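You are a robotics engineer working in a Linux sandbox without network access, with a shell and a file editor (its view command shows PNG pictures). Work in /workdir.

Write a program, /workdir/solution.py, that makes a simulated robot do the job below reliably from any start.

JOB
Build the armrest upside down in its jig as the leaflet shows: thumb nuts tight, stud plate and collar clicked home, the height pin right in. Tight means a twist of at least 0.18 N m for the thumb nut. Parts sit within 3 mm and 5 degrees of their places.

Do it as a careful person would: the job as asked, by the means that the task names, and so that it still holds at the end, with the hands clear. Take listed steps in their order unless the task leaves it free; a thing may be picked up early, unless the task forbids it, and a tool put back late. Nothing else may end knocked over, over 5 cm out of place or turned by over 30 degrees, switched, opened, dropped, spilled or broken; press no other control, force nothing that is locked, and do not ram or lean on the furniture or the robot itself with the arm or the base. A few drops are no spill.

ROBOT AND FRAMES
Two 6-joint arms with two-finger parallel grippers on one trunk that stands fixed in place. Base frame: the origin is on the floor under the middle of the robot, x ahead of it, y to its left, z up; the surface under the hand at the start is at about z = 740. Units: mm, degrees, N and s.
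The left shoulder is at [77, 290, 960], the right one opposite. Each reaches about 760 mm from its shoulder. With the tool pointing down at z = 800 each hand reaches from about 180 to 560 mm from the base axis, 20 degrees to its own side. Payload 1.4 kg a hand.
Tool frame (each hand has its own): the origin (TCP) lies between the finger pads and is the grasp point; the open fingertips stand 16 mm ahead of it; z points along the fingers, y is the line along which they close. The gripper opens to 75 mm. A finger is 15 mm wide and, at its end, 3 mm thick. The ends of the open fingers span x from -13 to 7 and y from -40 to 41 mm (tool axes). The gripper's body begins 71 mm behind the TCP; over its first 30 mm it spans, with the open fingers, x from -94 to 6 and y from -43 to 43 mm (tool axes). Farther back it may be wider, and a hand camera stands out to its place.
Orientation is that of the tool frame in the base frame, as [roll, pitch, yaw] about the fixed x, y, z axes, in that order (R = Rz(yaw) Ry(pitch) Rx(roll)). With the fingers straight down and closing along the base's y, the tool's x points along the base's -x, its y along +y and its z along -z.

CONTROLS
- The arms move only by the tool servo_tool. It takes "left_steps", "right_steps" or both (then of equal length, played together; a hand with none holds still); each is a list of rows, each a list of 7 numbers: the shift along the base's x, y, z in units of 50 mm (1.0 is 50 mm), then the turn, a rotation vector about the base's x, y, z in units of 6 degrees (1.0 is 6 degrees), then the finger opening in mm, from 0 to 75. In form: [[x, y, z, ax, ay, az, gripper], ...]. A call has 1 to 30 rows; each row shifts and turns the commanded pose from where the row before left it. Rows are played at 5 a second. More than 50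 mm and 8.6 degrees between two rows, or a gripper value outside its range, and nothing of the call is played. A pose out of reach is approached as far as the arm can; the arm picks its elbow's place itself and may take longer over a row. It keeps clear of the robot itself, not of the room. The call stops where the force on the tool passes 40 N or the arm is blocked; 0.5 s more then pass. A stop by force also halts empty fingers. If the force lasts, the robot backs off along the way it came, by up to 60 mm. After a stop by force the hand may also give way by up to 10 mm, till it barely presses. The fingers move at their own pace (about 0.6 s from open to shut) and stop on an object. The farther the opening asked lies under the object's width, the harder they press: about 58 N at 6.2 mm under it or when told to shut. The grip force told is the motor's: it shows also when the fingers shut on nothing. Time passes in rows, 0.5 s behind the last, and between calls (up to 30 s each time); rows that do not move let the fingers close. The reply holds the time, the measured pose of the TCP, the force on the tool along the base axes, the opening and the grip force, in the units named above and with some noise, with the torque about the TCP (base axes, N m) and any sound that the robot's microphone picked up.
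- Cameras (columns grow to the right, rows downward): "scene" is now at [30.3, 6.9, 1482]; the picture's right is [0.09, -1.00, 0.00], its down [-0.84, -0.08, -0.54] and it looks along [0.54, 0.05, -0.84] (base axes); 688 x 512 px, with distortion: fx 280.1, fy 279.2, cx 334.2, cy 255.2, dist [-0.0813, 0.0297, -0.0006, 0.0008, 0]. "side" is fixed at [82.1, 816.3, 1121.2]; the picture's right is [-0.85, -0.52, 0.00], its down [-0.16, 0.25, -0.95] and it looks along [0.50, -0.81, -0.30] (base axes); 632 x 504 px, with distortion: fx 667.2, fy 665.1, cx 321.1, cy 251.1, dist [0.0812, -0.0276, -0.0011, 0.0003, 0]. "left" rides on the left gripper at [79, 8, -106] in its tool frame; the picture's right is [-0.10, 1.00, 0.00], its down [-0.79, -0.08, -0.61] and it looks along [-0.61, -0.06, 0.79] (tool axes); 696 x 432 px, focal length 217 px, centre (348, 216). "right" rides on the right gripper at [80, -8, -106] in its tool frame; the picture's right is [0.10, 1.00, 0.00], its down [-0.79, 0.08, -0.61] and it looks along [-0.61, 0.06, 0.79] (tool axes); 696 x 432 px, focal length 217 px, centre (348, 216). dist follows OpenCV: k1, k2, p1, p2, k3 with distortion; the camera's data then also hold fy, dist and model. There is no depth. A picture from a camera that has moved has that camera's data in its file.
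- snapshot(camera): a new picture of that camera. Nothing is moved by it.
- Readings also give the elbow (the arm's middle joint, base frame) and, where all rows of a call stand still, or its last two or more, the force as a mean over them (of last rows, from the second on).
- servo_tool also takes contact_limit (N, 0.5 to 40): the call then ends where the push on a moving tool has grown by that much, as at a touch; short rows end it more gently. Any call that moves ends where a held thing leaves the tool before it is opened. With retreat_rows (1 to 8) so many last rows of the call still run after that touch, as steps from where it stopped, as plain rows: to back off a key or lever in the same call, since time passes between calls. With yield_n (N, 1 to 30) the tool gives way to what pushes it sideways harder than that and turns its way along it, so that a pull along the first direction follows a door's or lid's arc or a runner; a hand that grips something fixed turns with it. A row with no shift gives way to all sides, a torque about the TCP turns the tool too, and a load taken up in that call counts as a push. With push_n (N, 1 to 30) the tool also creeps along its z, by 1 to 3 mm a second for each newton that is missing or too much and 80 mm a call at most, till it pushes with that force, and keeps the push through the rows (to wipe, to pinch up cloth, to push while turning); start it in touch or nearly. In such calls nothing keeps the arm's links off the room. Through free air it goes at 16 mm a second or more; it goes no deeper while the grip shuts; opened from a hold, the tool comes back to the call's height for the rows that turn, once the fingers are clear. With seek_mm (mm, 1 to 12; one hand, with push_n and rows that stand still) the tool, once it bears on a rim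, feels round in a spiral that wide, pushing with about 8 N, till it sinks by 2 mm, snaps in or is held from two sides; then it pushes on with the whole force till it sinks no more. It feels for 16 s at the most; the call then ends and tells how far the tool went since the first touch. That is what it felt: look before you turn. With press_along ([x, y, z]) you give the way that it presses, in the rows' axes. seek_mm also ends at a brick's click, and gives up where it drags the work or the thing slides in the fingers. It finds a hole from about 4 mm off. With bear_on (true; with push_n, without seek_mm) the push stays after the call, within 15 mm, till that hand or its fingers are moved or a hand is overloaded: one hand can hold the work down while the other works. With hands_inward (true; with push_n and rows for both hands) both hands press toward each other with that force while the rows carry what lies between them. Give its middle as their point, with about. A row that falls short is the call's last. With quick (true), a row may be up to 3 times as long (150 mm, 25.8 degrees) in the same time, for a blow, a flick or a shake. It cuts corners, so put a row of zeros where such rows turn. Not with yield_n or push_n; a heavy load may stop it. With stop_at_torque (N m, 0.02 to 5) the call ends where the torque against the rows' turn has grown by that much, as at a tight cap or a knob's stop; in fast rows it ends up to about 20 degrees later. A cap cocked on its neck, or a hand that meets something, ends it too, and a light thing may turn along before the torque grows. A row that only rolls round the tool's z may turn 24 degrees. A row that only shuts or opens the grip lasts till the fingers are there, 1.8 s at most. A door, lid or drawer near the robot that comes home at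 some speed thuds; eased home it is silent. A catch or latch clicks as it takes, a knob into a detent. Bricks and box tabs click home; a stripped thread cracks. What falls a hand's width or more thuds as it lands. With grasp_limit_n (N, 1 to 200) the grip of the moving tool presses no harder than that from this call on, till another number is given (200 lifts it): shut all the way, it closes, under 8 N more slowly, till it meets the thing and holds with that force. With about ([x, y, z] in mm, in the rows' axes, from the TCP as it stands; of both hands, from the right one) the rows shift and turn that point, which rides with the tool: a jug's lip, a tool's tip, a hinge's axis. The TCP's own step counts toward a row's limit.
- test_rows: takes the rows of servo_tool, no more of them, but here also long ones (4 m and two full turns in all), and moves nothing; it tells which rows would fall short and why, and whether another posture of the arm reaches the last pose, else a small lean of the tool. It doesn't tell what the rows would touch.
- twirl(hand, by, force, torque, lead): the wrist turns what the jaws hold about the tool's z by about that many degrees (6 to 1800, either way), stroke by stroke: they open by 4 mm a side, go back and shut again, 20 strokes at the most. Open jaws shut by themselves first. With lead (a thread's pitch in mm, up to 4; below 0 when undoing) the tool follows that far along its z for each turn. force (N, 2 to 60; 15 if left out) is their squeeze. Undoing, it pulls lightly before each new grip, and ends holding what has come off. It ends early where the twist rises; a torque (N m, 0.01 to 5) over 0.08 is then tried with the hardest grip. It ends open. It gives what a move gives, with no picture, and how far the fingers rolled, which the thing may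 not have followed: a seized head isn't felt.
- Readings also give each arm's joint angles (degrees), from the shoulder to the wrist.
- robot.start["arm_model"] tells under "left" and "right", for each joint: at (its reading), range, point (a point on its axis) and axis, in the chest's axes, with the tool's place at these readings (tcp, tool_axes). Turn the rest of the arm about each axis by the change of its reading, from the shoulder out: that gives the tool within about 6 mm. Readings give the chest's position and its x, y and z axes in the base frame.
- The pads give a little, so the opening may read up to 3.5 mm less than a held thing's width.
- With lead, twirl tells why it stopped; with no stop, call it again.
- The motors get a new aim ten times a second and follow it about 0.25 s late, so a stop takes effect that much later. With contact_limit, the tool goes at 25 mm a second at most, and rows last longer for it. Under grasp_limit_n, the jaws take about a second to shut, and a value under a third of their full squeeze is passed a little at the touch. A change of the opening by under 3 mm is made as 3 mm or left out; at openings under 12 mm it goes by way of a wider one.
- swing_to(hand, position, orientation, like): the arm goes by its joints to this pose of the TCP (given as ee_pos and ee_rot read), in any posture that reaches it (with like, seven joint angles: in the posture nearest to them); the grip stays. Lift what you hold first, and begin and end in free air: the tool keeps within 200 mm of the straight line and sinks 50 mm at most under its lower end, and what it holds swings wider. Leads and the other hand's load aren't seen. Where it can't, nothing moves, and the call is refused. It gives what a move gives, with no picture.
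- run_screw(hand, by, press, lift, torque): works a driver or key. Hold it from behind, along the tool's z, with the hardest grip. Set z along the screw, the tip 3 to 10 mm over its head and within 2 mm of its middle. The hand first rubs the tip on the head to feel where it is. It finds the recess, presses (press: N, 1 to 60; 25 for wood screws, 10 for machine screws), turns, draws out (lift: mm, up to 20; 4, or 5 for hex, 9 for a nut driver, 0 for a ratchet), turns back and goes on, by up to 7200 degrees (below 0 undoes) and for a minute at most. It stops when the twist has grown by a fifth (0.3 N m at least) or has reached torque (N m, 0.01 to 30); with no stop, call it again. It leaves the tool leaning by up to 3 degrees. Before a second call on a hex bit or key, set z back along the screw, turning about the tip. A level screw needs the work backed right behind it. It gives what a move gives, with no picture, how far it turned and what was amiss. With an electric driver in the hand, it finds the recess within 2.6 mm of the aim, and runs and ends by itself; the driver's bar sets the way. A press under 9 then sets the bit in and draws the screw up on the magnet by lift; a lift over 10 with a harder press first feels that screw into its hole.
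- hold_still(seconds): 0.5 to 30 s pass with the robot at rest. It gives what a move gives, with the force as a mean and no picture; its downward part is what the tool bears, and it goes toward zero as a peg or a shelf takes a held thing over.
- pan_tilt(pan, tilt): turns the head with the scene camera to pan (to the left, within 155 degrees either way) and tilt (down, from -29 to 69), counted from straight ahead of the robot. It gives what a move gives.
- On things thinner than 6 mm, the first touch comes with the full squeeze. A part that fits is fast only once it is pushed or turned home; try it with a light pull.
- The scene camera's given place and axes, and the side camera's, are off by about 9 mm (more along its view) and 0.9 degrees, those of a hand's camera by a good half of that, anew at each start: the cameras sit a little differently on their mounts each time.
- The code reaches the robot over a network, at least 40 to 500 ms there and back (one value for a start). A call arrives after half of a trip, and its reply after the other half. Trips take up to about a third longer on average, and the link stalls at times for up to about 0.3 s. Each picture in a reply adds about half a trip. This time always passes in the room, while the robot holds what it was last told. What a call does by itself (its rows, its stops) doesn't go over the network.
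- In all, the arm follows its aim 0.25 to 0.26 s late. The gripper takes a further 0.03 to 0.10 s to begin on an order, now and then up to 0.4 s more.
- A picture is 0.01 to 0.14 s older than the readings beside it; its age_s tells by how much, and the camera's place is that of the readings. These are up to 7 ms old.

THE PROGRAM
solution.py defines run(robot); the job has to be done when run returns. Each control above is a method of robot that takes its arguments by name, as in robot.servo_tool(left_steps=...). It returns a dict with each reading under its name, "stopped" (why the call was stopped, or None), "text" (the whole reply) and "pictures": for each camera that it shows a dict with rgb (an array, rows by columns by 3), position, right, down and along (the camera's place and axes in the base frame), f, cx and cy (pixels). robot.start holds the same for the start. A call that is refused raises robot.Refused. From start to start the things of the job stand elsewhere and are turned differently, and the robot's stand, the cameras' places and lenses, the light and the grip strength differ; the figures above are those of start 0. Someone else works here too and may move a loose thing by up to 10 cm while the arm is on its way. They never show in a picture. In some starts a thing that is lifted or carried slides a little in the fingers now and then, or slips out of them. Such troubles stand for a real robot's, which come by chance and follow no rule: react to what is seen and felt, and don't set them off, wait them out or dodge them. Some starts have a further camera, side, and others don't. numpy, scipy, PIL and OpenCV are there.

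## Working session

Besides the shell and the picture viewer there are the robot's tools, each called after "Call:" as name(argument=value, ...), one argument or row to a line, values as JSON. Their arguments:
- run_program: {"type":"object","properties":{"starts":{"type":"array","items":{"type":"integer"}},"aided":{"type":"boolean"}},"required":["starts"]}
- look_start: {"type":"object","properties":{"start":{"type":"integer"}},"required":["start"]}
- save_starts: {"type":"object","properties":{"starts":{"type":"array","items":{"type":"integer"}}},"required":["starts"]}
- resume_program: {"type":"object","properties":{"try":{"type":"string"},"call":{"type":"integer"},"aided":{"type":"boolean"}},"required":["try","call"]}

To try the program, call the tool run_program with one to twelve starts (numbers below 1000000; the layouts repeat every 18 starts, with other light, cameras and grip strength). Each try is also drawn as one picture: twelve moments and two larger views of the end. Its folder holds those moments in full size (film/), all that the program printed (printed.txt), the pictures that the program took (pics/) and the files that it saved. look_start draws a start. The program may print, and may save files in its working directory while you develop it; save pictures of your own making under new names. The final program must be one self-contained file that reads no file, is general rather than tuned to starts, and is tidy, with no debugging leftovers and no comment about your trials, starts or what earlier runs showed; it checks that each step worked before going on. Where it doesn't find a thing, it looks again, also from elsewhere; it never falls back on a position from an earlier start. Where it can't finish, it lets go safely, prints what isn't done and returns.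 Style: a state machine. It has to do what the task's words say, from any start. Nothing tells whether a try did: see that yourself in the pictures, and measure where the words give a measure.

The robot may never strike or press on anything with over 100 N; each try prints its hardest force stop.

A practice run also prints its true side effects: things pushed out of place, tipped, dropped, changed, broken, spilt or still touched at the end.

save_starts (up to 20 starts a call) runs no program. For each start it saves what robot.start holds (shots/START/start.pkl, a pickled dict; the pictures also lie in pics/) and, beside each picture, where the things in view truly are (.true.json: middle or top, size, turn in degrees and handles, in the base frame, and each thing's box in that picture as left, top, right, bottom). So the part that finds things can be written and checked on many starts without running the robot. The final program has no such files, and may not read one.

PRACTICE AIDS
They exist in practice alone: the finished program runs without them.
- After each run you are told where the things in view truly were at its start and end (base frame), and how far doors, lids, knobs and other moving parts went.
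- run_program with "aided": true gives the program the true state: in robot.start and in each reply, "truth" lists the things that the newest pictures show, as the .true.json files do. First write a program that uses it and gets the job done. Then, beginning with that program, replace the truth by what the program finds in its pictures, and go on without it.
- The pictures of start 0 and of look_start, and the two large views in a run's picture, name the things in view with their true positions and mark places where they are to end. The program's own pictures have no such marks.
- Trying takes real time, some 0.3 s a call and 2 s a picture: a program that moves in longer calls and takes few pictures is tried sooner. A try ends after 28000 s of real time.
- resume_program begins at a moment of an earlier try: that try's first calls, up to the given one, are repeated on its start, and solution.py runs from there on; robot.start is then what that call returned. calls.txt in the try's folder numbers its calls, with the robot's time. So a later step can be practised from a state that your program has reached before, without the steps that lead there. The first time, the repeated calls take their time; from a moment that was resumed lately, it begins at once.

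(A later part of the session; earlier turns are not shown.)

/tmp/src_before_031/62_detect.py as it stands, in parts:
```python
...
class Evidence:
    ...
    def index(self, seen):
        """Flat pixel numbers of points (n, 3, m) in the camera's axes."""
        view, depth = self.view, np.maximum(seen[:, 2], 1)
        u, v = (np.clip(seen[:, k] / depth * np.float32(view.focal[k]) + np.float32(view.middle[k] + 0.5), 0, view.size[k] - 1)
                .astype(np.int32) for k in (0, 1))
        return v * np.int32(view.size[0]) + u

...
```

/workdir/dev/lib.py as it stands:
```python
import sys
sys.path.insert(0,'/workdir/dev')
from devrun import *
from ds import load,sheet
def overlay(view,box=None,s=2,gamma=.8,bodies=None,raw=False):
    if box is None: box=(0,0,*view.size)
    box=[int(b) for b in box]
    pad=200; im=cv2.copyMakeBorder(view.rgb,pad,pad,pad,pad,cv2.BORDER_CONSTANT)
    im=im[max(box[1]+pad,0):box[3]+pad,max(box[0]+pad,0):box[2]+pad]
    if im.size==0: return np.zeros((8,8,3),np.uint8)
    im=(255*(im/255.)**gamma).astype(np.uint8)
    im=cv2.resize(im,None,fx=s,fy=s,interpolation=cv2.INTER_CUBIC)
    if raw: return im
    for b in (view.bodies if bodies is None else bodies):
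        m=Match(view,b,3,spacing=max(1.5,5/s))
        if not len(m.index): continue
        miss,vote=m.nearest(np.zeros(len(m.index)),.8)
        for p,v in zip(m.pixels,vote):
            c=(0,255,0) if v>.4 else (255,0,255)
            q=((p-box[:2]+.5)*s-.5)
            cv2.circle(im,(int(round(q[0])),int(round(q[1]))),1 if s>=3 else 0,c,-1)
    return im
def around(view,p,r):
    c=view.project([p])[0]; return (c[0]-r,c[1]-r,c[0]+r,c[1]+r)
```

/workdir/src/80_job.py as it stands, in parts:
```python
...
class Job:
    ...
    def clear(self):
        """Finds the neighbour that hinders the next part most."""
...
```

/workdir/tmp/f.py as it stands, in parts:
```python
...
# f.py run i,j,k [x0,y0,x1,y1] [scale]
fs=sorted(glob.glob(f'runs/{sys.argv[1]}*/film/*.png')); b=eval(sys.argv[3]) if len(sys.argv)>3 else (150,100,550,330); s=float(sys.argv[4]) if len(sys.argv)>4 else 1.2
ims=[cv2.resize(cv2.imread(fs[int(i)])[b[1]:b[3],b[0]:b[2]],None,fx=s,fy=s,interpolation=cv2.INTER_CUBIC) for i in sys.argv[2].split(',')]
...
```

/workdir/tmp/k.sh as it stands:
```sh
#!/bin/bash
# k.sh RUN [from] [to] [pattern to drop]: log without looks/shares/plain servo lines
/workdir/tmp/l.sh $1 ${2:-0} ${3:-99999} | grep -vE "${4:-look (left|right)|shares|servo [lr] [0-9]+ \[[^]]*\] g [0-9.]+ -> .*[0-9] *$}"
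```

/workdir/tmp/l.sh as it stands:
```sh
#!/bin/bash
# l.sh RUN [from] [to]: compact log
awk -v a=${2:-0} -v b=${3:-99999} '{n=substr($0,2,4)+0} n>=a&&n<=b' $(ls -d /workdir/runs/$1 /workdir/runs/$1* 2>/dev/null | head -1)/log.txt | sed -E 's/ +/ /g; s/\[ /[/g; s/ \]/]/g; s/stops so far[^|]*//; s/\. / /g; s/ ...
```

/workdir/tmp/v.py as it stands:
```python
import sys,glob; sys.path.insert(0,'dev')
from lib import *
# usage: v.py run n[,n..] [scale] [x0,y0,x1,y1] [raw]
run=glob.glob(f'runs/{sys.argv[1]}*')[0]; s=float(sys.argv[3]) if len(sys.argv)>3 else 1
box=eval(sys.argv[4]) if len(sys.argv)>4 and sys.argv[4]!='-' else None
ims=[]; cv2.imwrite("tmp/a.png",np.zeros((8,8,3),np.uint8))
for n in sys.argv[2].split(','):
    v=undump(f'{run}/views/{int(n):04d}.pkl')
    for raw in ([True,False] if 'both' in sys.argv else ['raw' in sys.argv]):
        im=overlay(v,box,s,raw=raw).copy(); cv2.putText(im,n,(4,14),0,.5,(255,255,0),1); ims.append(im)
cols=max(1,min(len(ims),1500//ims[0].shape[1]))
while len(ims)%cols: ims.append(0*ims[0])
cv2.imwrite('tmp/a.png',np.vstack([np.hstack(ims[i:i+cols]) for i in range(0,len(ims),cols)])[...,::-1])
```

```bash
cd /workdir; n=$(grep -n "STATE pick slide liner" runs/032_start18/log.txt | head -1 | sed -E 's/.*\[ *([0-9]+) .*/\1/'); echo $n; W=170 tmp/k.sh 032_start18 $n $((n+95)) | cut -c1-170 | head -70
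```

```text
837
[837 1523 146] confirm thumb nut 0.8 [-0.31 -1.09 -0.57 0.32 -0.52 -0] [([508.0, -16.0, 822.0], -65.0, 0), ([508.0, 116.0, 822.0], 175.0, 0)]
[837 1523 146] == STATE choose thumb nut
[837 1523 147] == STATE pick slide liner
[837 1523 147] pick cost 4.235642968693023
[837 1523 147] take slide liner grasp [14.57 0 40.07 0 130 0] skew 0
[837 1523 147] reach slide liner right open 48.0 way [-0.38 0.19 0.91] 40.0
[840 1532 148] steer [-2.36 -1.42 -3.68] [0.17 0.14 -0.3]
[843 1535 148] steer [0.11 -0.46 -0.79] [-0.25 -0.16 0.19]
[845 1538 148] steer [-0.24 0 0.64] [-0.04 -0.06 0.08]
[847 1540 148] at [0.42 0.08 0.14]
[849 1542 148] hold [-0.64 -0.19 0.48 -0.39 0.04 -0.32] bias [0.2 0.06 0.1 0.13 -0.05 -0.05] False
[851 1544 149] == STATE deliver slide liner
[853 1549 149] steer [1.23 -2.83 -2.11] [0.21 0.39 0.86]
[853 1549 149] == STATE insert slide liner
[856 1555 150] steer [0.45 1.68 0.8] [-0.03 -0.18 -0.16]
[858 1559 150] steer [0.51 0.5 2.09] [0.32 -0.01 -0.09]
[860 1562 150] steer [0.58 -0.15 0.2] [-0.2 -0.05 -0.05]
[862 1566 150] rock [0.01 -0.2 0.29 -0.17 -0.06 0.01]
[862 1566 150] lack [-2.64 -0.54 24.24 -0.05 0.07 -0.04] [([396.0, -79.0, 760.0], -33.0, 180), ([508.0, 63.0, 906.0], 90.0, 0)]
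[863 1568 150] servo r 8 [-2.65 5.74 -26.01 -0.1 0.32 0.35] g 0.0 {'contact_limit': 18} -> [502.1 76.9 915.3] F [-3.4 -4.6 2.6] T [-0.07 -0.02 -0.03] gap 29.3 58.1 
[864 1568 150] rock [0.04 -0.22 0.16 -0.14 0.03 0.1]
[864 1568 150] lack [-0.1 -0.66 5.84 -0.2 -0.45 -0.04] [([396.0, -79.0, 760.0], -33.0, 180), ([509.0, 65.0, 887.0], 90.0, 1)]
[868 1577 151] steer [-0.19 -0.28 -1.44] [-0.12 0.04 0.11]
[870 1581 151] rock [-0.01 0.21 0.23 -0.04 -0 0.14]
[870 1581 151] lack [-2.1 -0.47 25.38 -0.23 -0.36 -0.24] [([396.0, -79.0, 760.0], -33.0, 180), ([508.0, 63.0, 907.0], 90.0, 0)]
[871 1584 151] servo r 8 [-2.06 4.99 -26.92 -0.47 0.26 0.25] g 0.0 {'contact_limit': 18} -> [501.9 75.5 915.5] F [2.3 -1.7 7.2] T [-0.07 -0.01 -0.09] gap 29.3 58.1 
[872 1584 151] rock [0.01 0.03 0.07 -0.13 0.02 0.21]
[872 1584 151] lack [-1.17 -0.84 5.76 0.01 -0.77 -0.14] [([396.0, -79.0, 760.0], -33.0, 180), ([508.0, 64.0, 887.0], 91.0, 1)]
[876 1592 151] steer [-1.34 -0.4 -1.98] [-0.2 0.12 0.06]
[878 1596 152] rock [-0.01 -0.34 0.17 -0.19 0.01 0.01]
[878 1596 152] lack [-1.43 -0.55 27.66 -0.37 -0.52 0.24] [([396.0, -79.0, 760.0], -33.0, 180), ([508.0, 64.0, 909.0], 91.0, 1)]
[882 1604 152] steer [-0.04 -0.65 -2.04] [0 0.02 0.32]
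[884 1607 152] rock [-0.02 -0.15 0.21 -0.06 -0.01 0.09]
[884 1607 152] lack [-3.8 -0.68 24.58 -0.12 0.04 0.03] [([396.0, -79.0, 760.0], -33.0, 180), ([508.0, 62.0, 906.0], 91.0, 0)]
[885 1610 152] servo r 8 [-2.51 6.92 -25.97 -0.09 0.24 0.05] g 0.0 {'contact_limit': 18} -> [502 77.1 915.3] F [2.6 -2.9 8.5] T [-0.19 0.08 -0.05] gap 29.3 58.4 
[886 1610 152] rock [0.02 -0.16 0.07 -0.11 0 0.14]
[886 1610 152] lack [-0.1 -0.79 5.78 -0.12 -0.7 -0.34] [([396.0, -79.0, 760.0], -33.0, 180), ([509.0, 65.0, 887.0], 90.0, 1)]
[890 1619 153] steer [0.24 0.05 0.36] [0.05 0.01 -0.08]
[892 1623 153] rock [-0 -0.65 0.17 -0.33 -0.03 -0.1]
[892 1623 153] lack [0.63 1.04 30.53 0.04 -1.26 0.3] [([396.0, -79.0, 760.0], -33.0, 180), ([507.0, 66.0, 912.0], 91.0, 1)]
[896 1630 153] steer [-0.18 -1.15 -4.07] [0.12 0.31 0.32]
[898 1634 153] rock [-0.06 0.17 0.31 0.15 -0.09 -0.02]
[898 1634 153] lack [-0.67 -3.62 30.21 -0.74 -1.05 0.44] [([396.0, -79.0, 760.0], -33.0, 180), ([511.0, 64.0, 912.0], 91.0, 1)]
[902 1641 154] steer [1.05 -0.31 -0.5] [0.21 0.02 -0.34]
[904 1644 154] rock [-0.01 -0.27 0.14 -0.12 0.02 0]
[904 1644 154] lack [-2.59 0.17 29.25 -0.2 -0.69 0.23] [([396.0, -79.0, 760.0], -33.0, 180), ([507.0, 63.0, 911.0], 91.0, 1)]
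[908 1652 154] steer [-0.79 -1.62 -2.29] [-0.04 0.25 0.12]
[910 1656 154] rock [-0.03 -0.12 0.08 -0.14 -0.01 0.03]
[910 1656 154] lack [-0.51 1.36 30.59 -0.18 -1.04 0.24] [([396.0, -79.0, 760.0], -33.0, 180), ([506.0, 65.0, 912.0], 91.0, 1)]
[914 1663 154] steer [-0.62 -0.39 -1.14] [0.2 -0.26 -0.22]
[916 1667 155] rock [-0.06 0.21 0.14 0.13 -0.03 0.01]
[916 1667 155] lack [-1.02 -4.51 30.44 -0.63 -1.12 0.2] [([396.0, -79.0, 760.0], -33.0, 180), ([512.0, 64.0, 912.0], 91.0, 1)]
[917 1669 155] TROUBLE the slide liner does not find its seat 
[917 1669 155] == STATE recover slide liner
[919 1670 155] == STATE lay slide liner
[919 1670 155] lay 8.308904725872845 [-167 182.88 0 0 0 60]
[921 1674 156] steer [0.52 -3.25 -1.86] [-0.81 0.92 -0.57]
[923 1676 156] steer [1.31 -1.62 -0.69] [0.64 0.42 0.07]
[925 1677 156] steer [1.66 -0.28 -0.44] [0.56 -0.12 0.27]
[926 1680 156] servo r 8 [0 0 0 0 0 0] g 0.0 {'push_n': 2} -> [339.6 264.9 797] F [0.3 -0.9 3.6] T [-0.13 0.1 0.02] gap 28.9 58.3 
[930 1684 156] laid 0.67 [-162.62 187.43 -0 0 0 60.61] [([396.0, -79.0, 760.0], -33.0, 180), ([352.0, 248.0, 760.0], 60.0, 0)]
[930 1684 156] == STATE choose slide liner
[930 1684 157] == STATE pick slide liner
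[930 1684 157] pick cost 2.6044904855834035
[931 1691 157] take slide liner grasp [12.76 0 43.34 -0 -160 -0] skew 0
[931 1691 158] reach slide liner left open 48.0 way [0.09 0.15 0.98] 40.0
```

```bash
cd /workdir; cat > tmp/s.sh <<'EOF'
#!/bin/bash
# s.sh RUN from to : only decisions
/workdir/tmp/l.sh $1 ${2:-0} ${3:-99999} | grep -E "${4:-TROUBLE|take |lay |laid|pick cost|blocker|drag|find |SLIP|confirm [a-z ]* [0-9]|FAILED|support|stopped|out of reach|touch}" | grep -v "== STATE" | cut -c1-${W:-170}
EOF
chmod +x tmp/s.sh; echo "== 26"; W=150 tmp/s.sh 032_start26 1000 | head -24; echo "== 24"; grep -A12 "steps farther" runs/032_start24/log.txt | cut -c1-150 | grep -E "File|TROUBLE" | head -8;  W=150 tmp/s.sh 032_start24 880 | head -24
```

```text
== 26
[1002 1892 169] confirm thumb nut 0.86 [-0.1 -0.2 0.31 -0.04 -0.45 0] [([558.0, -66.0, 822.0], -100.0, 0), ([557.0, 66.0, 822.0], -133.0, 0)]
[1002 1892 171] pick cost 10.012135389351641
[1002 1892 171] take slide liner grasp [20.91 0 43.83 179.32 0 -15.69] skew 0
[1016 1913 172] lay 8.90182191650932 [-209.28 39 0 -0 -0 -140]
[1025 1927 173] laid 0.74 [-209.16 38.76 -0 0 -0 -139.35] [([525.0, -219.0, 768.0], 81.0, 0), ([339.0, 29.0, 760.0], -140.0, 0)]
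[1025 1927 175] pick cost 9.778711641456079
[1026 1933 175] take slide liner grasp [17.09 -0 43.83 -179.32 -0 -15.69] skew 0
[1041 1954 177] lay 8.892220727610201 [-157.57 301.21 0 0 0 100]
[1051 1969 178] laid 0.75 [-157.64 301.88 -0 -0 0 99.09] [([525.0, -219.0, 768.0], 81.0, 0), ([399.0, 316.0, 760.0], 99.0, 0)]
[1051 1969 179] pick cost 9.764418079306676
[1051 1969 179] take slide liner grasp [17.09 -0 43.83 -179.32 -0 -15.69] skew 0
[1064 1984 180] lay 8.905591530762088 [-157.57 301.21 0 0 0 100]
[1073 1995 181] laid 0.77 [-158.96 301.68 -0 -0 0 100.3] [([525.0, -219.0, 768.0], 81.0, 0), ([397.0, 315.0, 760.0], 101.0, 0)]
[1073 1995 182] pick cost 9.762669608105918
[1073 1995 182] take slide liner grasp [17.09 -0 43.83 -179.32 -0 -15.69] skew 0
[1089 2015 184] lay 8.907792506355245 [-157.57 301.21 0 0 0 100]
[1099 2027 184] laid 0.75 [-158.54 301.94 -0 -0 0 99] [([525.0, -219.0, 768.0], 81.0, 0), ([398.0, 316.0, 760.0], 99.0, 0)]
[1099 2027 186] pick cost 9.758099118653917
[1099 2027 186] take slide liner grasp [17.09 -0 43.83 -179.32 -0 -15.69] skew 0
[1112 2042 187] lay 8.897315479818069 [-157.57 301.21 0 0 0 100]
[1121 2053 188] laid 0.75 [-158.3 302.09 -0 -0 0 100.37] [([525.0, -219.0, 768.0], 81.0, 0), ([398.0, 316.0, 760.0], 100.0, 0)]
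[1121 2053 189] pick cost 9.755749923033726
[1121 2053 189] take slide liner grasp [17.09 -0 43.83 -179.32 -0 -15.69] skew 0
[1134 2067 190] lay 8.899090465162772 [-157.57 301.21 0 0 0 100]
== 24
[ 838   1745   130] TROUBLE row 3 steps farther than a row can; nothing moved Traceback (most recent call last):
  File "/workdir/src/80_job.py", line 25, in run
  File "/workdir/src/80_job.py", line 244, in tighten
  File "/workdir/src/75_skills.py", line 519, in tighten
  File "/workdir/src/75_skills.py", line 501, in stroke
  File "/workdir/src/75_skills.py", line 458, in turn
[889 1829 137] lay 10.254746723588234 [-161.84 -115.21 0 -0 -0 -160]
[899 1844 139] laid 0.84 [-162.7 -115.44 -0 0 -0 -159.85] [([559.0, -216.0, 768.0], 77.0, 0), ([382.0, -121.0, 760.0], -160.0, 0)]
[899 1844 140] pick cost 11.240659084618486
[899 1844 140] take slide liner grasp [19 0 44 180 0 -0] skew 0
[913 1863 142] lay 10.254040694362887 [-161.84 -115.21 0 -0 -0 -160]
[923 1877 143] laid 0.84 [-162.59 -114.69 -0 0 0 -159.46] [([559.0, -216.0, 768.0], 77.0, 0), ([382.0, -120.0, 760.0], -160.0, 0)]
[923 1877 144] pick cost 11.24101648705993
[923 1877 144] take slide liner grasp [19 0 44 180 0 -0] skew 0
[937 1896 146] lay 10.252951079620104 [-161.84 -115.21 0 -0 -0 -160]
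[946 1909 147] laid 0.85 [-162.3 -115.2 -0 0 -0 -159.93] [([559.0, -216.0, 768.0], 77.0, 0), ([383.0, -120.0, 760.0], -160.0, 0)]
[946 1909 148] pick cost 11.240936005153404
[946 1909 148] take slide liner grasp [19 0 44 180 0 -0] skew 0
[960 1928 149] lay 10.253919928296558 [-161.84 -115.21 0 -0 -0 -160]
[972 1944 151] laid 0.85 [-162.22 -114.8 -0 0 -0 -160.32] [([559.0, -216.0, 768.0], 77.0, 0), ([383.0, -120.0, 760.0], -160.0, 0)]
[972 1944 152] pick cost 11.240861664806236
[972 1944 152] take slide liner grasp [19 0 44 180 0 -0] skew 0
[986 1964 154] lay 10.254390714883396 [-161.84 -115.21 0 -0 -0 -160]
[996 1977 155] laid 0.82 [-163.35 -115.16 -0 0.01 0 -159.65] [([559.0, -216.0, 768.0], 77.0, 0), ([382.0, -120.0, 760.0], -160.0, 0)]
[996 1977 156] pick cost 11.2403453702815
[996 1977 156] take slide liner grasp [19 0 44 180 0 -0] skew 0
[1009 1996 158] lay 10.253107500726983 [-161.84 -115.21 0 -0 -0 -160]
[1019 2010 159] laid 0.85 [-162.67 -115.29 -0 0 0 -159.81] [([559.0, -216.0, 768.0], 77.0, 0), ([382.0, -120.0, 760.0], -160.0, 0)]
[1019 2010 160] pick cost 10.263779617143346
[1019 2010 160] take slide liner grasp [19 0 44 180 0 -0] skew 0
```

```bash
cd /workdir; echo "== 17"; W=165 tmp/k.sh 032_start17 100 205 | grep -vE "STATE|no place|find " | head -48
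```

```text
== 17
[101 257 47] steer [4.17 -2.34 -0.33] [0.65 0.43 -0.5]
[103 259 47] steer [0.07 -0.9 1.05] [-0.05 -0.39 -0.05]
[105 263 47] steer [-0.11 -1.03 1.87] [0.12 0 0.37]
[107 266 47] at [-0.65 1.45 0.41]
[109 269 47] hold [-0.37 -0.28 0.94 0.18 0.01 0.22] bias [0.13 -0.01 0.5 -0.01 -0.4 -0.01] False
[113 279 48] steer [-2.59 0.39 4.73] [-0.13 -0.16 0.21]
[116 286 48] steer [-0.28 0.21 0.95] [0.13 -0.05 0.04]
[118 290 48] lack [-0.09 -0.02 1.97 0.44 -0.43 -0.12] [([466.0, -254.0, 798.0], -135.0, 1)]
[119 294 48] servo r 9 [0 0 0 0 0 0] g 0.0 {'push_n': 5.0} -> [463.7 -255.5 791.1] F [-3.4 0.3 6.5] T [-0.35 0.1 0] gap 37.0 54.4 
[120 294 48] lack [-0.04 -0.2 1.28 0.35 -0.56 -0.1] [([466.0, -254.0, 797.0], -135.0, 1)]
[121 298 48] servo r 12 [0 0 0 0 0 0] g 0.0 {'push_n': 27.0} -> [463 -254.6 787.7] F [-15.4 -5.5 26.9] T [-0.6 -0.5 -0.26] gap 37.0 54.9 heard: snap
[122 298 49] SLIP 8.800744070742999 [0.1 -0.03 1.58 -0.59 3.08 -0.16]
[122 298 49] lack [-0.03 0.37 1.4 0.45 1.52 -0.16] [([466.0, -253.0, 796.0], -135.0, 0)]
[123 302 49] servo r 8 [0 0 0 0 0 0] g 0.0 {'push_n': 1} -> [462.8 -255 792] F [-1.4 0.1 -0.1] T [0.14 -0.04 0] gap 37.0 55.4 
[126 305 49] confirm stud plate 0.87 [-0.57 0.13 0.19 -0.19 -0.12 -0] [([465.0, -254.0, 796.0], -135.0, 0)]
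[126 305 52] pick cost 5.324544610665837
[126 305 52] take glide strip grasp [-68.19 0.82 14.07 6.55 135.88 -3.99] skew 5.9992823631092245
[126 305 52] reach glide strip right open 49.0 way [-0.06 -0.37 0.93] 40.0
[129 314 52] steer [2.14 0.9 4.48] [-0.28 -0.33 -0.22]
[131 316 52] steer [-1.31 -1.22 -1.67] [-0.4 0.22 0.11]
[133 320 52] steer [1.46 -0.91 2.32] [0.37 -0.18 -0.14]
[135 324 52] steer [-1.07 -0.9 -0.69] [-0.26 0.22 0]
[137 327 52] steer [-0.19 -0.22 1.21] [0.26 0.11 -0.05]
[139 330 53] at [-0.04 -1.64 -0.55]
[141 333 53] hold [0.48 -0.48 0.35 -3.76 -0.08 -3.71] bias [0.17 0.17 0.12 0.09 -0.08 0.11] False
[145 341 53] steer [-0.85 2.38 2.62] [0.08 0.29 0.65]
[148 348 53] steer [0.52 -0.39 1.54] [-0.33 -0 -0.45]
[150 352 53] lack [6.27 -3.22 35.61 -0.67 -2.32 0.31] [([474.0, -249.0, 827.0], -135.0, 2)]
[154 361 54] steer [0.22 -1.08 -0.4] [-0.18 -0.04 0.06]
[156 365 54] lack [4.36 -2.57 34.84 -0.73 -1.76 0.41] [([472.0, -250.0, 826.0], -135.0, 2)]
[160 374 54] steer [0.44 0.55 -0.35] [-0.26 -0.11 -0.31]
[162 378 54] lack [3.08 -2.24 34.11 -0.6 -1.19 0.05] [([471.0, -251.0, 825.0], -135.0, 1)]
[166 386 54] steer [-0.64 -1.31 -0.33] [-0.18 0.09 -0.3]
[168 391 55] lack [7.37 -2.53 35.27 -0.76 -2.03 0.41] [([475.0, -248.0, 827.0], -135.0, 2)]
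[172 399 55] steer [-0.46 0.26 0.06] [0.1 -0.46 0.37]
[174 404 55] lack [6.17 -4.84 35.18 -0.63 -2 0.59] [([475.0, -251.0, 826.0], -135.0, 2)]
[178 412 55] steer [0.38 -1.07 0.2] [-0.26 -0.02 -0.19]
[180 417 55] lack [5.47 -0.6 35.36 -0.77 -2.18 0.43] [([472.0, -248.0, 826.0], -135.0, 2)]
[184 425 56] steer [-0.35 -1.12 -0.18] [0.12 0.19 -0.19]
[186 430 56] lack [-2.18 -1.03 33.33 0.85 -1.29 -0.32] [([467.0, -254.0, 824.0], -136.0, 1)]
[190 438 56] steer [0.08 -1.2 0.18] [0.07 -0.31 0.34]
[192 443 56] lack [6.02 -2.51 35.1 -0.59 -1.88 0.57] [([474.0, -249.0, 827.0], -135.0, 2)]
[196 451 56] steer [-0.15 -1.16 -0.54] [-0.28 -0.19 -0.14]
[198 456 57] lack [5.57 -1.11 34.87 -0.61 -1.71 0.21] [([473.0, -248.0, 827.0], -135.0, 2)]
[202 469 58] servo r 30 [0 0 0 0 0 0] g 0.0 {'push_n': 3} -> [421.8 -296.5 828] F [-2.1 -1.2 5.7] T [-0.09 0.07 -0.02] gap 35.1 54.1 
```

```bash
cd /workdir; W=175 tmp/l.sh 032_start17 146 156 | grep -E "servo|look"; grep -A14 "^# 149 " runs/032_start17/raw.txt | grep -E "^#|right_(ee|joint)" | cut -c1-900; timeout 100 python tmp/v.py 032_start17 148,150 1
```

```text
[146 345 53] servo r 10 [-0.91 -1.71 -10.59 -0.03 -0.39 0.52] g 0.0 -> [419.2 -299.7 831.8] F [0.2 1 -0.2] T [-0.03 0.09 -0.03] gap 35.1 54.6 
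[147 348 53] servo r 10 [-0.12 0.23 -0.2 0.03 0.44 0.36] g 0.0 -> [419.1 -299.7 833] F [0.4 0.2 0.1] T [-0.03 0.09 -0.03] gap 35.1 54.8 
[148 348 53] look right q0.78 miss [0.26 -0.11 -0.06 0.05 0 -0.05]
[149 352 53] servo r 13 [-0.04 0.38 -10.13 0.02 0.05 -0.56] g 0.0 -> [425.1 -296.3 827.7] F [-2.9 -1.5 8.8] T [-0.07 0.17 0.01] gap 35.1 54.6 
[150 352 53] look right q0.77 miss [-0.51 -1.25 -0.87 0.21 -0.26 0.03]
[151 355 53] servo r 2 [0.05 -0.07 8.1 -0.01 -0.05 0] g 0.0 -> [420.1 -297.4 828.9] F [0.4 0.3 -1.5] T [0.01 -0.02 0.04] gap 35.1 54.3 
[152 358 54] servo r 10 [-0.67 -1.27 1.54 -0.85 0.62 -0.12] g 0.0 -> [418.3 -299.5 831.7] F [-0.6 1.1 -0.1] T [0.02 0.06 0.01] gap 35.1 54.5 
[153 361 54] servo r 10 [0.44 0.26 -0.11 0.91 -0.64 0.34] g 0.0 -> [418.6 -300.3 831] F [-0.3 0.6 1.2] T [-0.07 0.08 -0.04] gap 35.1 54.3 
[154 361 54] look right q0.78 miss [-0.21 0.49 0.06 -0.08 -0.04 -0.07]
[155 365 54] servo r 13 [0.37 0.53 -9.36 -0.17 -0.09 -0.08] g 0.0 -> [423.6 -297.5 827.6] F [-1.5 -0.3 9.1] T [-0.09 0.1 -0.01] gap 35.1 54.1 
[156 365 54] look right q0.77 miss [-0.41 -1.27 -0.86 0.25 -0.19 0.04]
# 149 servo_tool {'right_steps': [[-0.005, 0.039, 0.175, -0.028, 0.142, -0.252, 0.0], [0.0, 0.0, -0.0, -0.0, -0.0, 0.0, 0.0], [0.001, -0.008, -0.009, 0.008, -0.033, 0.04, 0.0], [0.001, -0.008, -0.009, 0.008, -0.033, 0.04, 0.0], [0.001, -0.008, -0.009, 0.008, -0.033, 0.04, 0.0], [0.001, -0.008, -0.009, 0.008, -0.033, 0.04, 0.0], [-0.0, -0.0, -0.057, 0.0, 0.0, 0.0, 0.0], [-0.0, -0.0, -0.057, 0.0, 0.0, 0.0, 0.0], [-0.0, -0.0, -0.057, 0.0, 0.0, 0.0, 0.0], [-0.0, -0.0, -0.057, 0.0, 0.0, 0.0, 0.0], [-0.0, -0.0, -0.057, 0.0, 0.0, 0.0, 0.0], [-0.0, -0.0, -0.057, 0.0, 0.0, 0.0, 0.0], [0.0, 0.0, 0.0, 0.0, 0.0, 0.0, 0.0]]} 
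right_ee_pos: [425.1, -296.3, 827.7]
right_ee_rot: [177.2, 45.0, -138.3]
```

View /workdir/tmp/a.png

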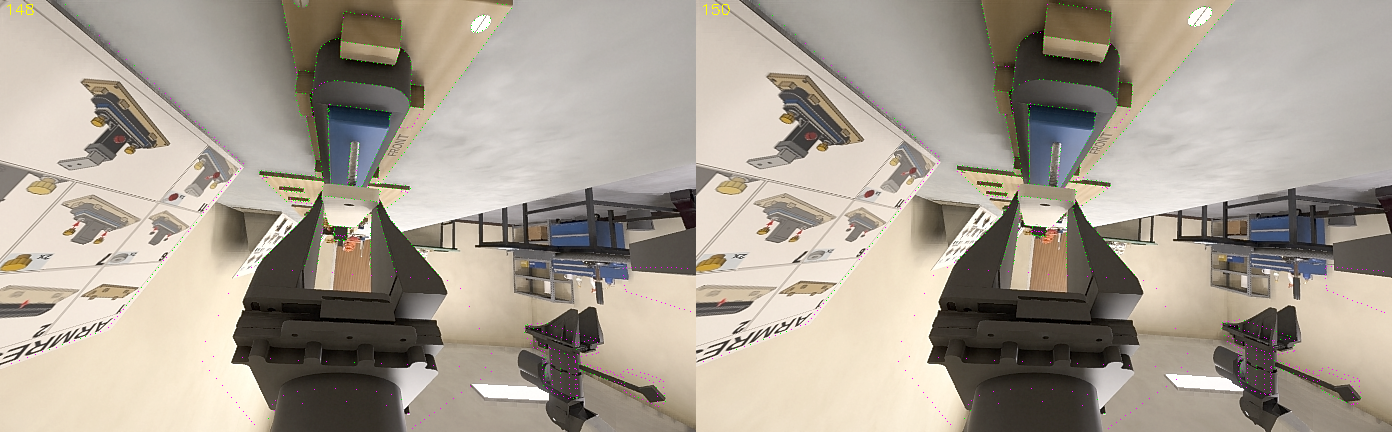

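```bash
cd /workdir; cat > tmp/ins.py <<'EOF'
import sys,re,glob
# ins.py RUN kind [from to]: take / hold / lack lines with the nearest truth only
run=glob.glob(f'runs/{sys.argv[1]}*')[0]; kind=sys.argv[2]; a,b=(int(x) for x in (sys.argv[3:5] or (0,99999))); on=False; row=[]
def flush():
    if row: print('      ',' | '.join(row)); row.clear()
for l in open(run+'/log.txt'):
    m=re.match(r'\[ *(\d+) +\d+ +\d+\] (.*)',l)
    if not m: continue
    n,t=int(m[1]),re.sub(r' +',' ',m[2]).replace('[ ','[').replace(' ]',']')
    if t.startswith('== STATE'): on=kind in t; continue
    if not on or not a<=n<=b: continue
    if t.startswith('lack'):
        v=[float(x) for x in t[6:t.index(']')].split()]; tr=eval(t[t.index(']')+1:]) 
        tr=max(tr,key=lambda x:x[0][2]) if tr else None
        row.append('%d: %.1f %.1f %.1f'%(n,*v[:3])+(' T%d,%d,%d/%d'%(*tr[0],tr[2]) if tr else ''))
        if len(row)==4: flush()
    elif re.match('take|hold|SLIP|TROUBLE|confirm|laid|find|touch',t): flush(); print(n,re.sub(r'\.0\b','',t)[:150])
flush()
EOF
echo == 20; python tmp/ins.py 032_start20 spacer 0 760; echo == 12; python tmp/ins.py 032_start12 spacer 0 700
```

```text
== 20
248 take spacer grasp [-7.07 0. 18.43 0. 140. 0.] skew 0
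251 TROUBLE the column collar is not where it was 
264 find column collar 25.3 [-37.79 -354.27 8.33 -0.01 0.03 67.84]
264 take spacer grasp [-7.07 0. 18.43 0. 140. 0.] skew 0
275 hold [0.12 -0.08 2.83 -0.02 -0.15 0.02] bias [-0.07 0.03 -0. 0.12 0.29 0.] False
277 SLIP 0.6468522353644675 [0.11 -0.06 0.43 -0.07 -0.14 -0.]
       287: 0.7 -0.8 18.3 T512,65,824/0 | 293: 0.1 1.6 17.1 T509,65,823/1 | 299: -0.8 -1.4 18.3 T512,64,824/1 | 305: 0.8 0.2 18.1 T511,65,824/1
       311: -1.2 -0.2 18.3 T511,63,824/0 | 317: 0.8 -3.8 18.3 T515,66,824/1 | 323: 1.0 0.1 18.1 T511,66,824/1 | 329: 0.1 1.5 16.9 T509,65,823/1
       335: -1.8 -2.4 18.3 T513,63,824/1
336 TROUBLE the spacer does not find its seat 
348 laid 0.75 [-157.43 76.01 0. 0. -0. 140.12] [([351, 76, 744], -50, 0), ([548, -222, 752], 81, 0)]
349 take spacer grasp [-0. 0. 18. 0. 180. 0.] skew 0
362 hold [0.09 -0.13 2.39 0.04 -0.17 0.] bias [0. 0.09 -0. -0.09 0.04 0.] False
       373: -0.8 1.4 12.6 T509,65,818/0 | 375: -0.5 1.0 6.5 T509,65,812/0
378 confirm spacer 0.88 [-0.98 1.64 2.28 -0.25 -0.04 -0.] [([508, 65, 806], -8, 0), ([548, -222, 752], 81, 0)]
379 take spacer grasp [-0. 0. 18. 0. 180. 0.] skew 0
390 hold [-0.42 -0.07 1.95 -0.01 0.2 -0.] bias [0.01 0.03 0.11 -0.19 0.04 -0.] False
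       402: 0.1 0.2 17.5 T513,-66,824/1
408 SLIP 0.824589438253062 [-0.16 -0.55 0.4 -0.34 0.1 0.]
       408: -0.6 -2.4 17.8 T516,-66,824/1
412 SLIP 0.7116481109814325 [0.15 0.44 -0.32 0.2 -0.07 0.]
       414: 0.7 0.5 17.6 T513,-65,824/1 | 420: -1.6 -0.8 17.6 T514,-68,824/1 | 426: 2.2 -1.7 17.7 T515,-64,824/1 | 432: -0.4 0.7 17.6 T513,-66,824/1
       438: 1.2 1.4 17.6 T512,-65,824/1 | 444: -1.0 -0.8 17.4 T515,-67,824/1 | 450: -1.8 1.5 17.5 T512,-68,824/1
451 TROUBLE the spacer does not find its seat 
462 laid 0.6 [-144.56 -209. 0. 0. 0. 60.18] [([508, 66, 806], -8, 0), ([363, -209, 744], 113, 0)]
462 take spacer grasp [-0. 0. 18. 0. 180. 0.] skew 0
473 hold [0.67 -0. 1.99 0.01 0.13 -0.] bias [-0. 0.05 -0.01 0.03 -0.08 0.] False
       484: -0.8 0.9 17.4 T513,-67,824/1 | 490: 0.4 -1.6 17.2 T515,-65,824/1 | 496: 1.2 -0.4 17.6 T514,-65,824/1 | 502: -1.5 0.2 17.5 T514,-67,824/0
       508: 1.0 1.7 17.6 T512,-66,824/1 | 514: -0.9 -1.1 17.5 T515,-67,824/1 | 520: 1.4 -0.6 17.5 T514,-64,824/1 | 526: -1.7 1.9 17.4 T512,-68,824/1
       532: 1.9 -2.4 17.7 T516,-65,824/1
533 TROUBLE the spacer does not find its seat 
544 laid 0.61 [-144. -210.56 -0. 0. 0. -59.98] [([508, 66, 806], -8, 0), ([364, -211, 744], -10, 0)]
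544 take spacer grasp [-0. 0. 18. 0. 180. 0.] skew 0
559 hold [0.07 -0.08 1.46 0.05 -0.12 -0.] bias [-0.02 0.02 0.03 0.09 0.08 0.] False
       568: 0.9 0.5 17.7 T513,-65,824/1 | 574: -0.8 -1.1 17.4 T514,-67,824/1 | 580: 0.8 1.2 17.8 T512,-65,824/0 | 586: 1.1 -0.0 17.7 T513,-66,824/1
       592: -1.7 0.3 17.5 T513,-68,824/1
598 SLIP 0.9034272166609907 [-0.48 0.51 0.49 0.34 0.33 0.]
       598: -1.5 -2.0 17.8 T515,-66,824/0
602 SLIP 0.7736909199893025 [0.35 -0.38 -0.36 -0.22 -0.21 0.]
       604: -0.3 1.7 17.8 T511,-66,824/1 | 610: 1.5 0.4 17.8 T513,-64,824/1 | 616: 1.5 -1.9 17.9 T515,-64,824/1
617 TROUBLE the spacer does not find its seat 
632 laid 0.51 [-144.42 -209.82 0. -0. 0. -179.87] [([508, 66, 806], -8, 0), ([363, -210, 744], -127, 0)]
632 TROUBLE the spacer is not where it was 
644 find spacer 11.7 [-144.85 -209.5 -0.14 0.02 0.03 -167.76]
644 take spacer grasp [-0. 0. 18. 0. 180. 0.] skew 0
657 hold [-0.12 -0.34 1.88 -0.03 0.01 -0.] bias [0.01 -0.06 0.09 0.08 0.09 -0.] False
       670: -0.1 -2.4 17.4 T515,-66,824/1 | 676: -0.3 0.1 17.6 T512,-66,824/1 | 682: 1.1 0.7 17.8 T512,-65,824/1 | 688: -1.0 -0.5 17.7 T513,-67,824/1
       694: -0.5 3.2 15.0 T510,-67,821/0 | 696: -0.6 3.4 3.0 T509,-67,809/1
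699 confirm spacer 0.73 [-0.29 3.76 2.01 1.13 0. 0.] [([509, 66, 806], -9, 0), ([509, -67, 806], -169, 0)]
701 confirm spacer 0.54 [-0.88 4.1 0.83 1.18 -0.06 -0.] [([509, 66, 806], -9, 0), ([509, -67, 806], -169, 0)]
701 take spacer grasp [-0. 0. 18. 0. 180. 0.] skew 0
713 hold [0.48 0.37 2.73 0.12 0.48 -0.] bias [-0.01 -0.03 0.01 0.06 0.07 0.] False
       722: 0.8 -0.5 18.5 T513,-66,824/1 | 728: -0.9 -0.0 18.3 T512,-67,824/1 | 734: 2.4 1.2 18.6 T511,-64,824/1 | 740: -0.5 -3.1 17.5 T515,-66,824/1
       746: -0.7 3.0 12.7 T509,-66,818/0 | 748: -0.6 3.0 6.9 T509,-67,812/1
751 confirm spacer 0.65 [1.43 3.44 4.99 0.55 0.29 -0.] [([509, 65, 806], -13, 0), ([509, -66, 806], -172, 0)]
753 confirm spacer 0.35 [2.12 4.01 5.11 0.35 0.01 -0.] [([509, 65, 806], -13, 0), ([509, -66, 806], -172, 0)]
753 TROUBLE the spacer is not where it was 
== 12
256 take spacer grasp [-7.07 0. 18.43 0. 140. 0.] skew 0
267 hold [-0.1 -0.02 2.38 0.04 -0.43 -0.04] bias [0.01 -0.06 0.06 0.03 0.02 0.] False
       279: -1.4 -3.9 18.1 T513,113,824/1 | 285: 0.0 -0.6 17.1 T510,115,823/0
291 SLIP 0.6209652408834034 [0.05 0.1 0.75 2.4 0.39 0.01]
       291: -0.4 0.2 17.6 T509,114,823/0 | 297: 1.1 -0.5 17.4 T510,116,823/3 | 303: -1.0 -1.4 18.0 T511,114,824/5 | 309: 1.0 0.9 13.9 T508,116,819/5
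       311: 0.3 0.3 1.5 T509,115,807/5
314 confirm spacer 0.45 [0.15 0.79 0.91 0.04 -0.23 0.] [([627, -181, 752], -68, 0), ([508, 115, 806], -23, 0)]
316 confirm spacer 0.43 [0.01 0.34 0.98 0.08 -0.14 0.] [([627, -181, 752], -68, 0), ([508, 115, 806], -23, 0)]
316 TROUBLE the spacer is not where it was 
329 find spacer 0 None
368 find spacer 3.3 [25.73 -237.03 4.91 8.75 56.05 14.36]
404 find spacer 0 None
404 touch right [118.4 -231.38 34.21 55.82 143.14 3.22] 1.6024251166502612
430 find spacer 11.8 [61.05 -244.26 7.97 0.01 -0.04 61.76]
430 find spacer 0 None
465 find spacer 0 None
504 find spacer 0 None
505 take spacer grasp [1.91 0. 18.83 179.32 0. -15.69] skew 0
519 hold [0.58 -0.23 1.08 0.05 0.06 -0.01] bias [0.01 0.01 -0.01 0.01 -0.01 -0.] False
532 laid 0.69 [-162.14 -27.44 0. 0. 0. -99.7] [([347, 24, 744], 148, 0), ([508, 115, 806], -23, 0)]
533 take spacer grasp [-0. 0. 18. 0. 180. 0.] skew 0
544 hold [-0.27 0.25 1.19 -0.01 0.22 0.] bias [0.02 -0.04 0.08 0.12 0.07 -0.] False
       553: -0.1 -0.5 13.6 T509,115,820/1
555 SLIP 0.615890918529507 [-0.27 0.4 0.36 0.34 0.21 0.]
       555: 0.2 -0.1 8.5 T508,115,814/1 | 561: 0.4 0.5 12.0 T507,115,818/1 | 563: -0.1 -0.5 8.5 T508,115,814/1 | 569: 0.6 0.8 13.9 T507,115,820/1
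       571: 0.4 0.7 8.5 T508,115,814/1 | 577: -0.1 -0.8 13.1 T509,115,819/0 | 579: -0.3 -0.8 8.4 T509,115,814/1 | 585: -0.8 0.6 17.1 T508,114,823/0
       591: 0.9 0.1 13.0 T508,116,819/1 | 593: 0.7 -0.1 8.4 T508,116,814/1 | 599: -2.0 -1.7 18.3 T510,113,824/1 | 605: 1.9 -2.0 18.2 T510,117,824/1
       611: -0.2 0.9 12.7 T507,115,819/1 | 613: -0.3 0.9 8.3 T508,115,814/0
614 TROUBLE the spacer does not find its seat 
624 laid 0.69 [-160.21 375.01 0. 0. 0. -160.45] [([348, 425, 744], 75, 0), ([508, 115, 806], -22, 0)]
624 take spacer grasp [-0. 0. 18. 0. 180. 0.] skew 0
639 hold [0.4 -0.26 0.1 -0.04 0.12 -0.] bias [0.03 -0.04 -0.05 -0.07 -0.28 0.] False
       648: 0.3 -0.2 14.1 T509,115,821/0
650 SLIP 1.2394724706481255 [-0.25 -0.23 1.89 0.34 2.47 0.02]
       650: 0.5 0.1 8.8 T509,115,814/1
654 SLIP 1.2505613036729677 [0.86 -0.17 -0.6 -0.09 -0.44 -0.]
       656: -0.7 0.8 12.6 T508,114,818/2
658 SLIP 2.8532160320989037 [-1.62 0.25 1.84 0.54 2.47 -0.01]
       658: 1.4 0.5 10.0 T508,115,814/2
662 SLIP 2.3145347342102354 [1.61 -0.43 -1.14 -0.21 -0.78 -0.]
       664: -0.2 -1.5 18.2 T510,114,824/4
670 SLIP 0.8476122071847811 [-0.55 0.15 0.43 0.11 0.38 0.]
       670: 0.7 1.3 14.1 T508,115,819/3
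672 SLIP 3.4411695809028395 [-1.94 0.55 2.08 0.92 2.97 0.01]
       672: 2.6 0.2 11.3 T508,115,815/4
676 SLIP 0.7744734419304132 [0.51 -0.15 -0.35 -0.06 -0.19 0.]
678 SLIP 1.3212364873562532 [-0.85 0.25 0.65 0.15 0.5 -0.]
       678: -1.4 0.4 21.6 T508,111,825/7
682 SLIP 1.366374922746674 [0.95 -0.22 -0.56 -0.04 -0.18 -0.]
684 SLIP 1.8110208523914502 [-1.23 0.3 0.85 0.18 0.66 0.]
       684: 3.4 0.4 12.9 T508,115,816/7
686 SLIP 1.5181866161810833 [-0.95 0.31 0.7 0.15 0.58 -0.]
       686: 4.1 0.1 12.4 T508,115,815/6
690 SLIP 1.4943273019222392 [0.98 -0.33 -0.7 -0.14 -0.47 0.01]
       692: 0.6 -1.7 21.1 T510,112,825/7
698 SLIP 1.1334544362576782 [-0.78 0.2 0.49 0.09 0.38 0.]
       698: -1.5 -1.6 22.0 T510,109,825/7
```

```bash
cd /workdir; ls; wc -l src/*.py; du -sh runs/* | tail -20; df -h /workdir | tail -1; nproc
```

```text
dev
old
pics
runs
shots
solution.py
src
start0
tmp
    12 src/00_head.py
   259 src/10_geometry.py
    85 src/15_kinematics.py
   257 src/20_models.py
   291 src/30_vision.py
   131 src/40_world.py
   476 src/50_arm.py
    56 src/60_survey.py
   259 src/62_detect.py
    93 src/68_seats.py
   286 src/70_plan.py
   524 src/75_skills.py
   331 src/80_job.py
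  3060 total
49M	runs/010_start11
48M	runs/010_start12
47M	runs/010_start13
44M	runs/010_start14
49M	runs/010_start15
49M	runs/010_start16
48M	runs/010_start9
36M	runs/011_start14
403M	runs/027_start1
133M	runs/027_start13
139M	runs/028_start1
62M	runs/029_start1
12M	runs/030_start1
722M	runs/031_start1
950M	runs/032_start12
180M	runs/032_start17
1.1G	runs/032_start18
889M	runs/032_start20
1.1G	runs/032_start24
1.3G	runs/032_start26
/dev/vda        252G  9.7G   72G  12% /
2
```

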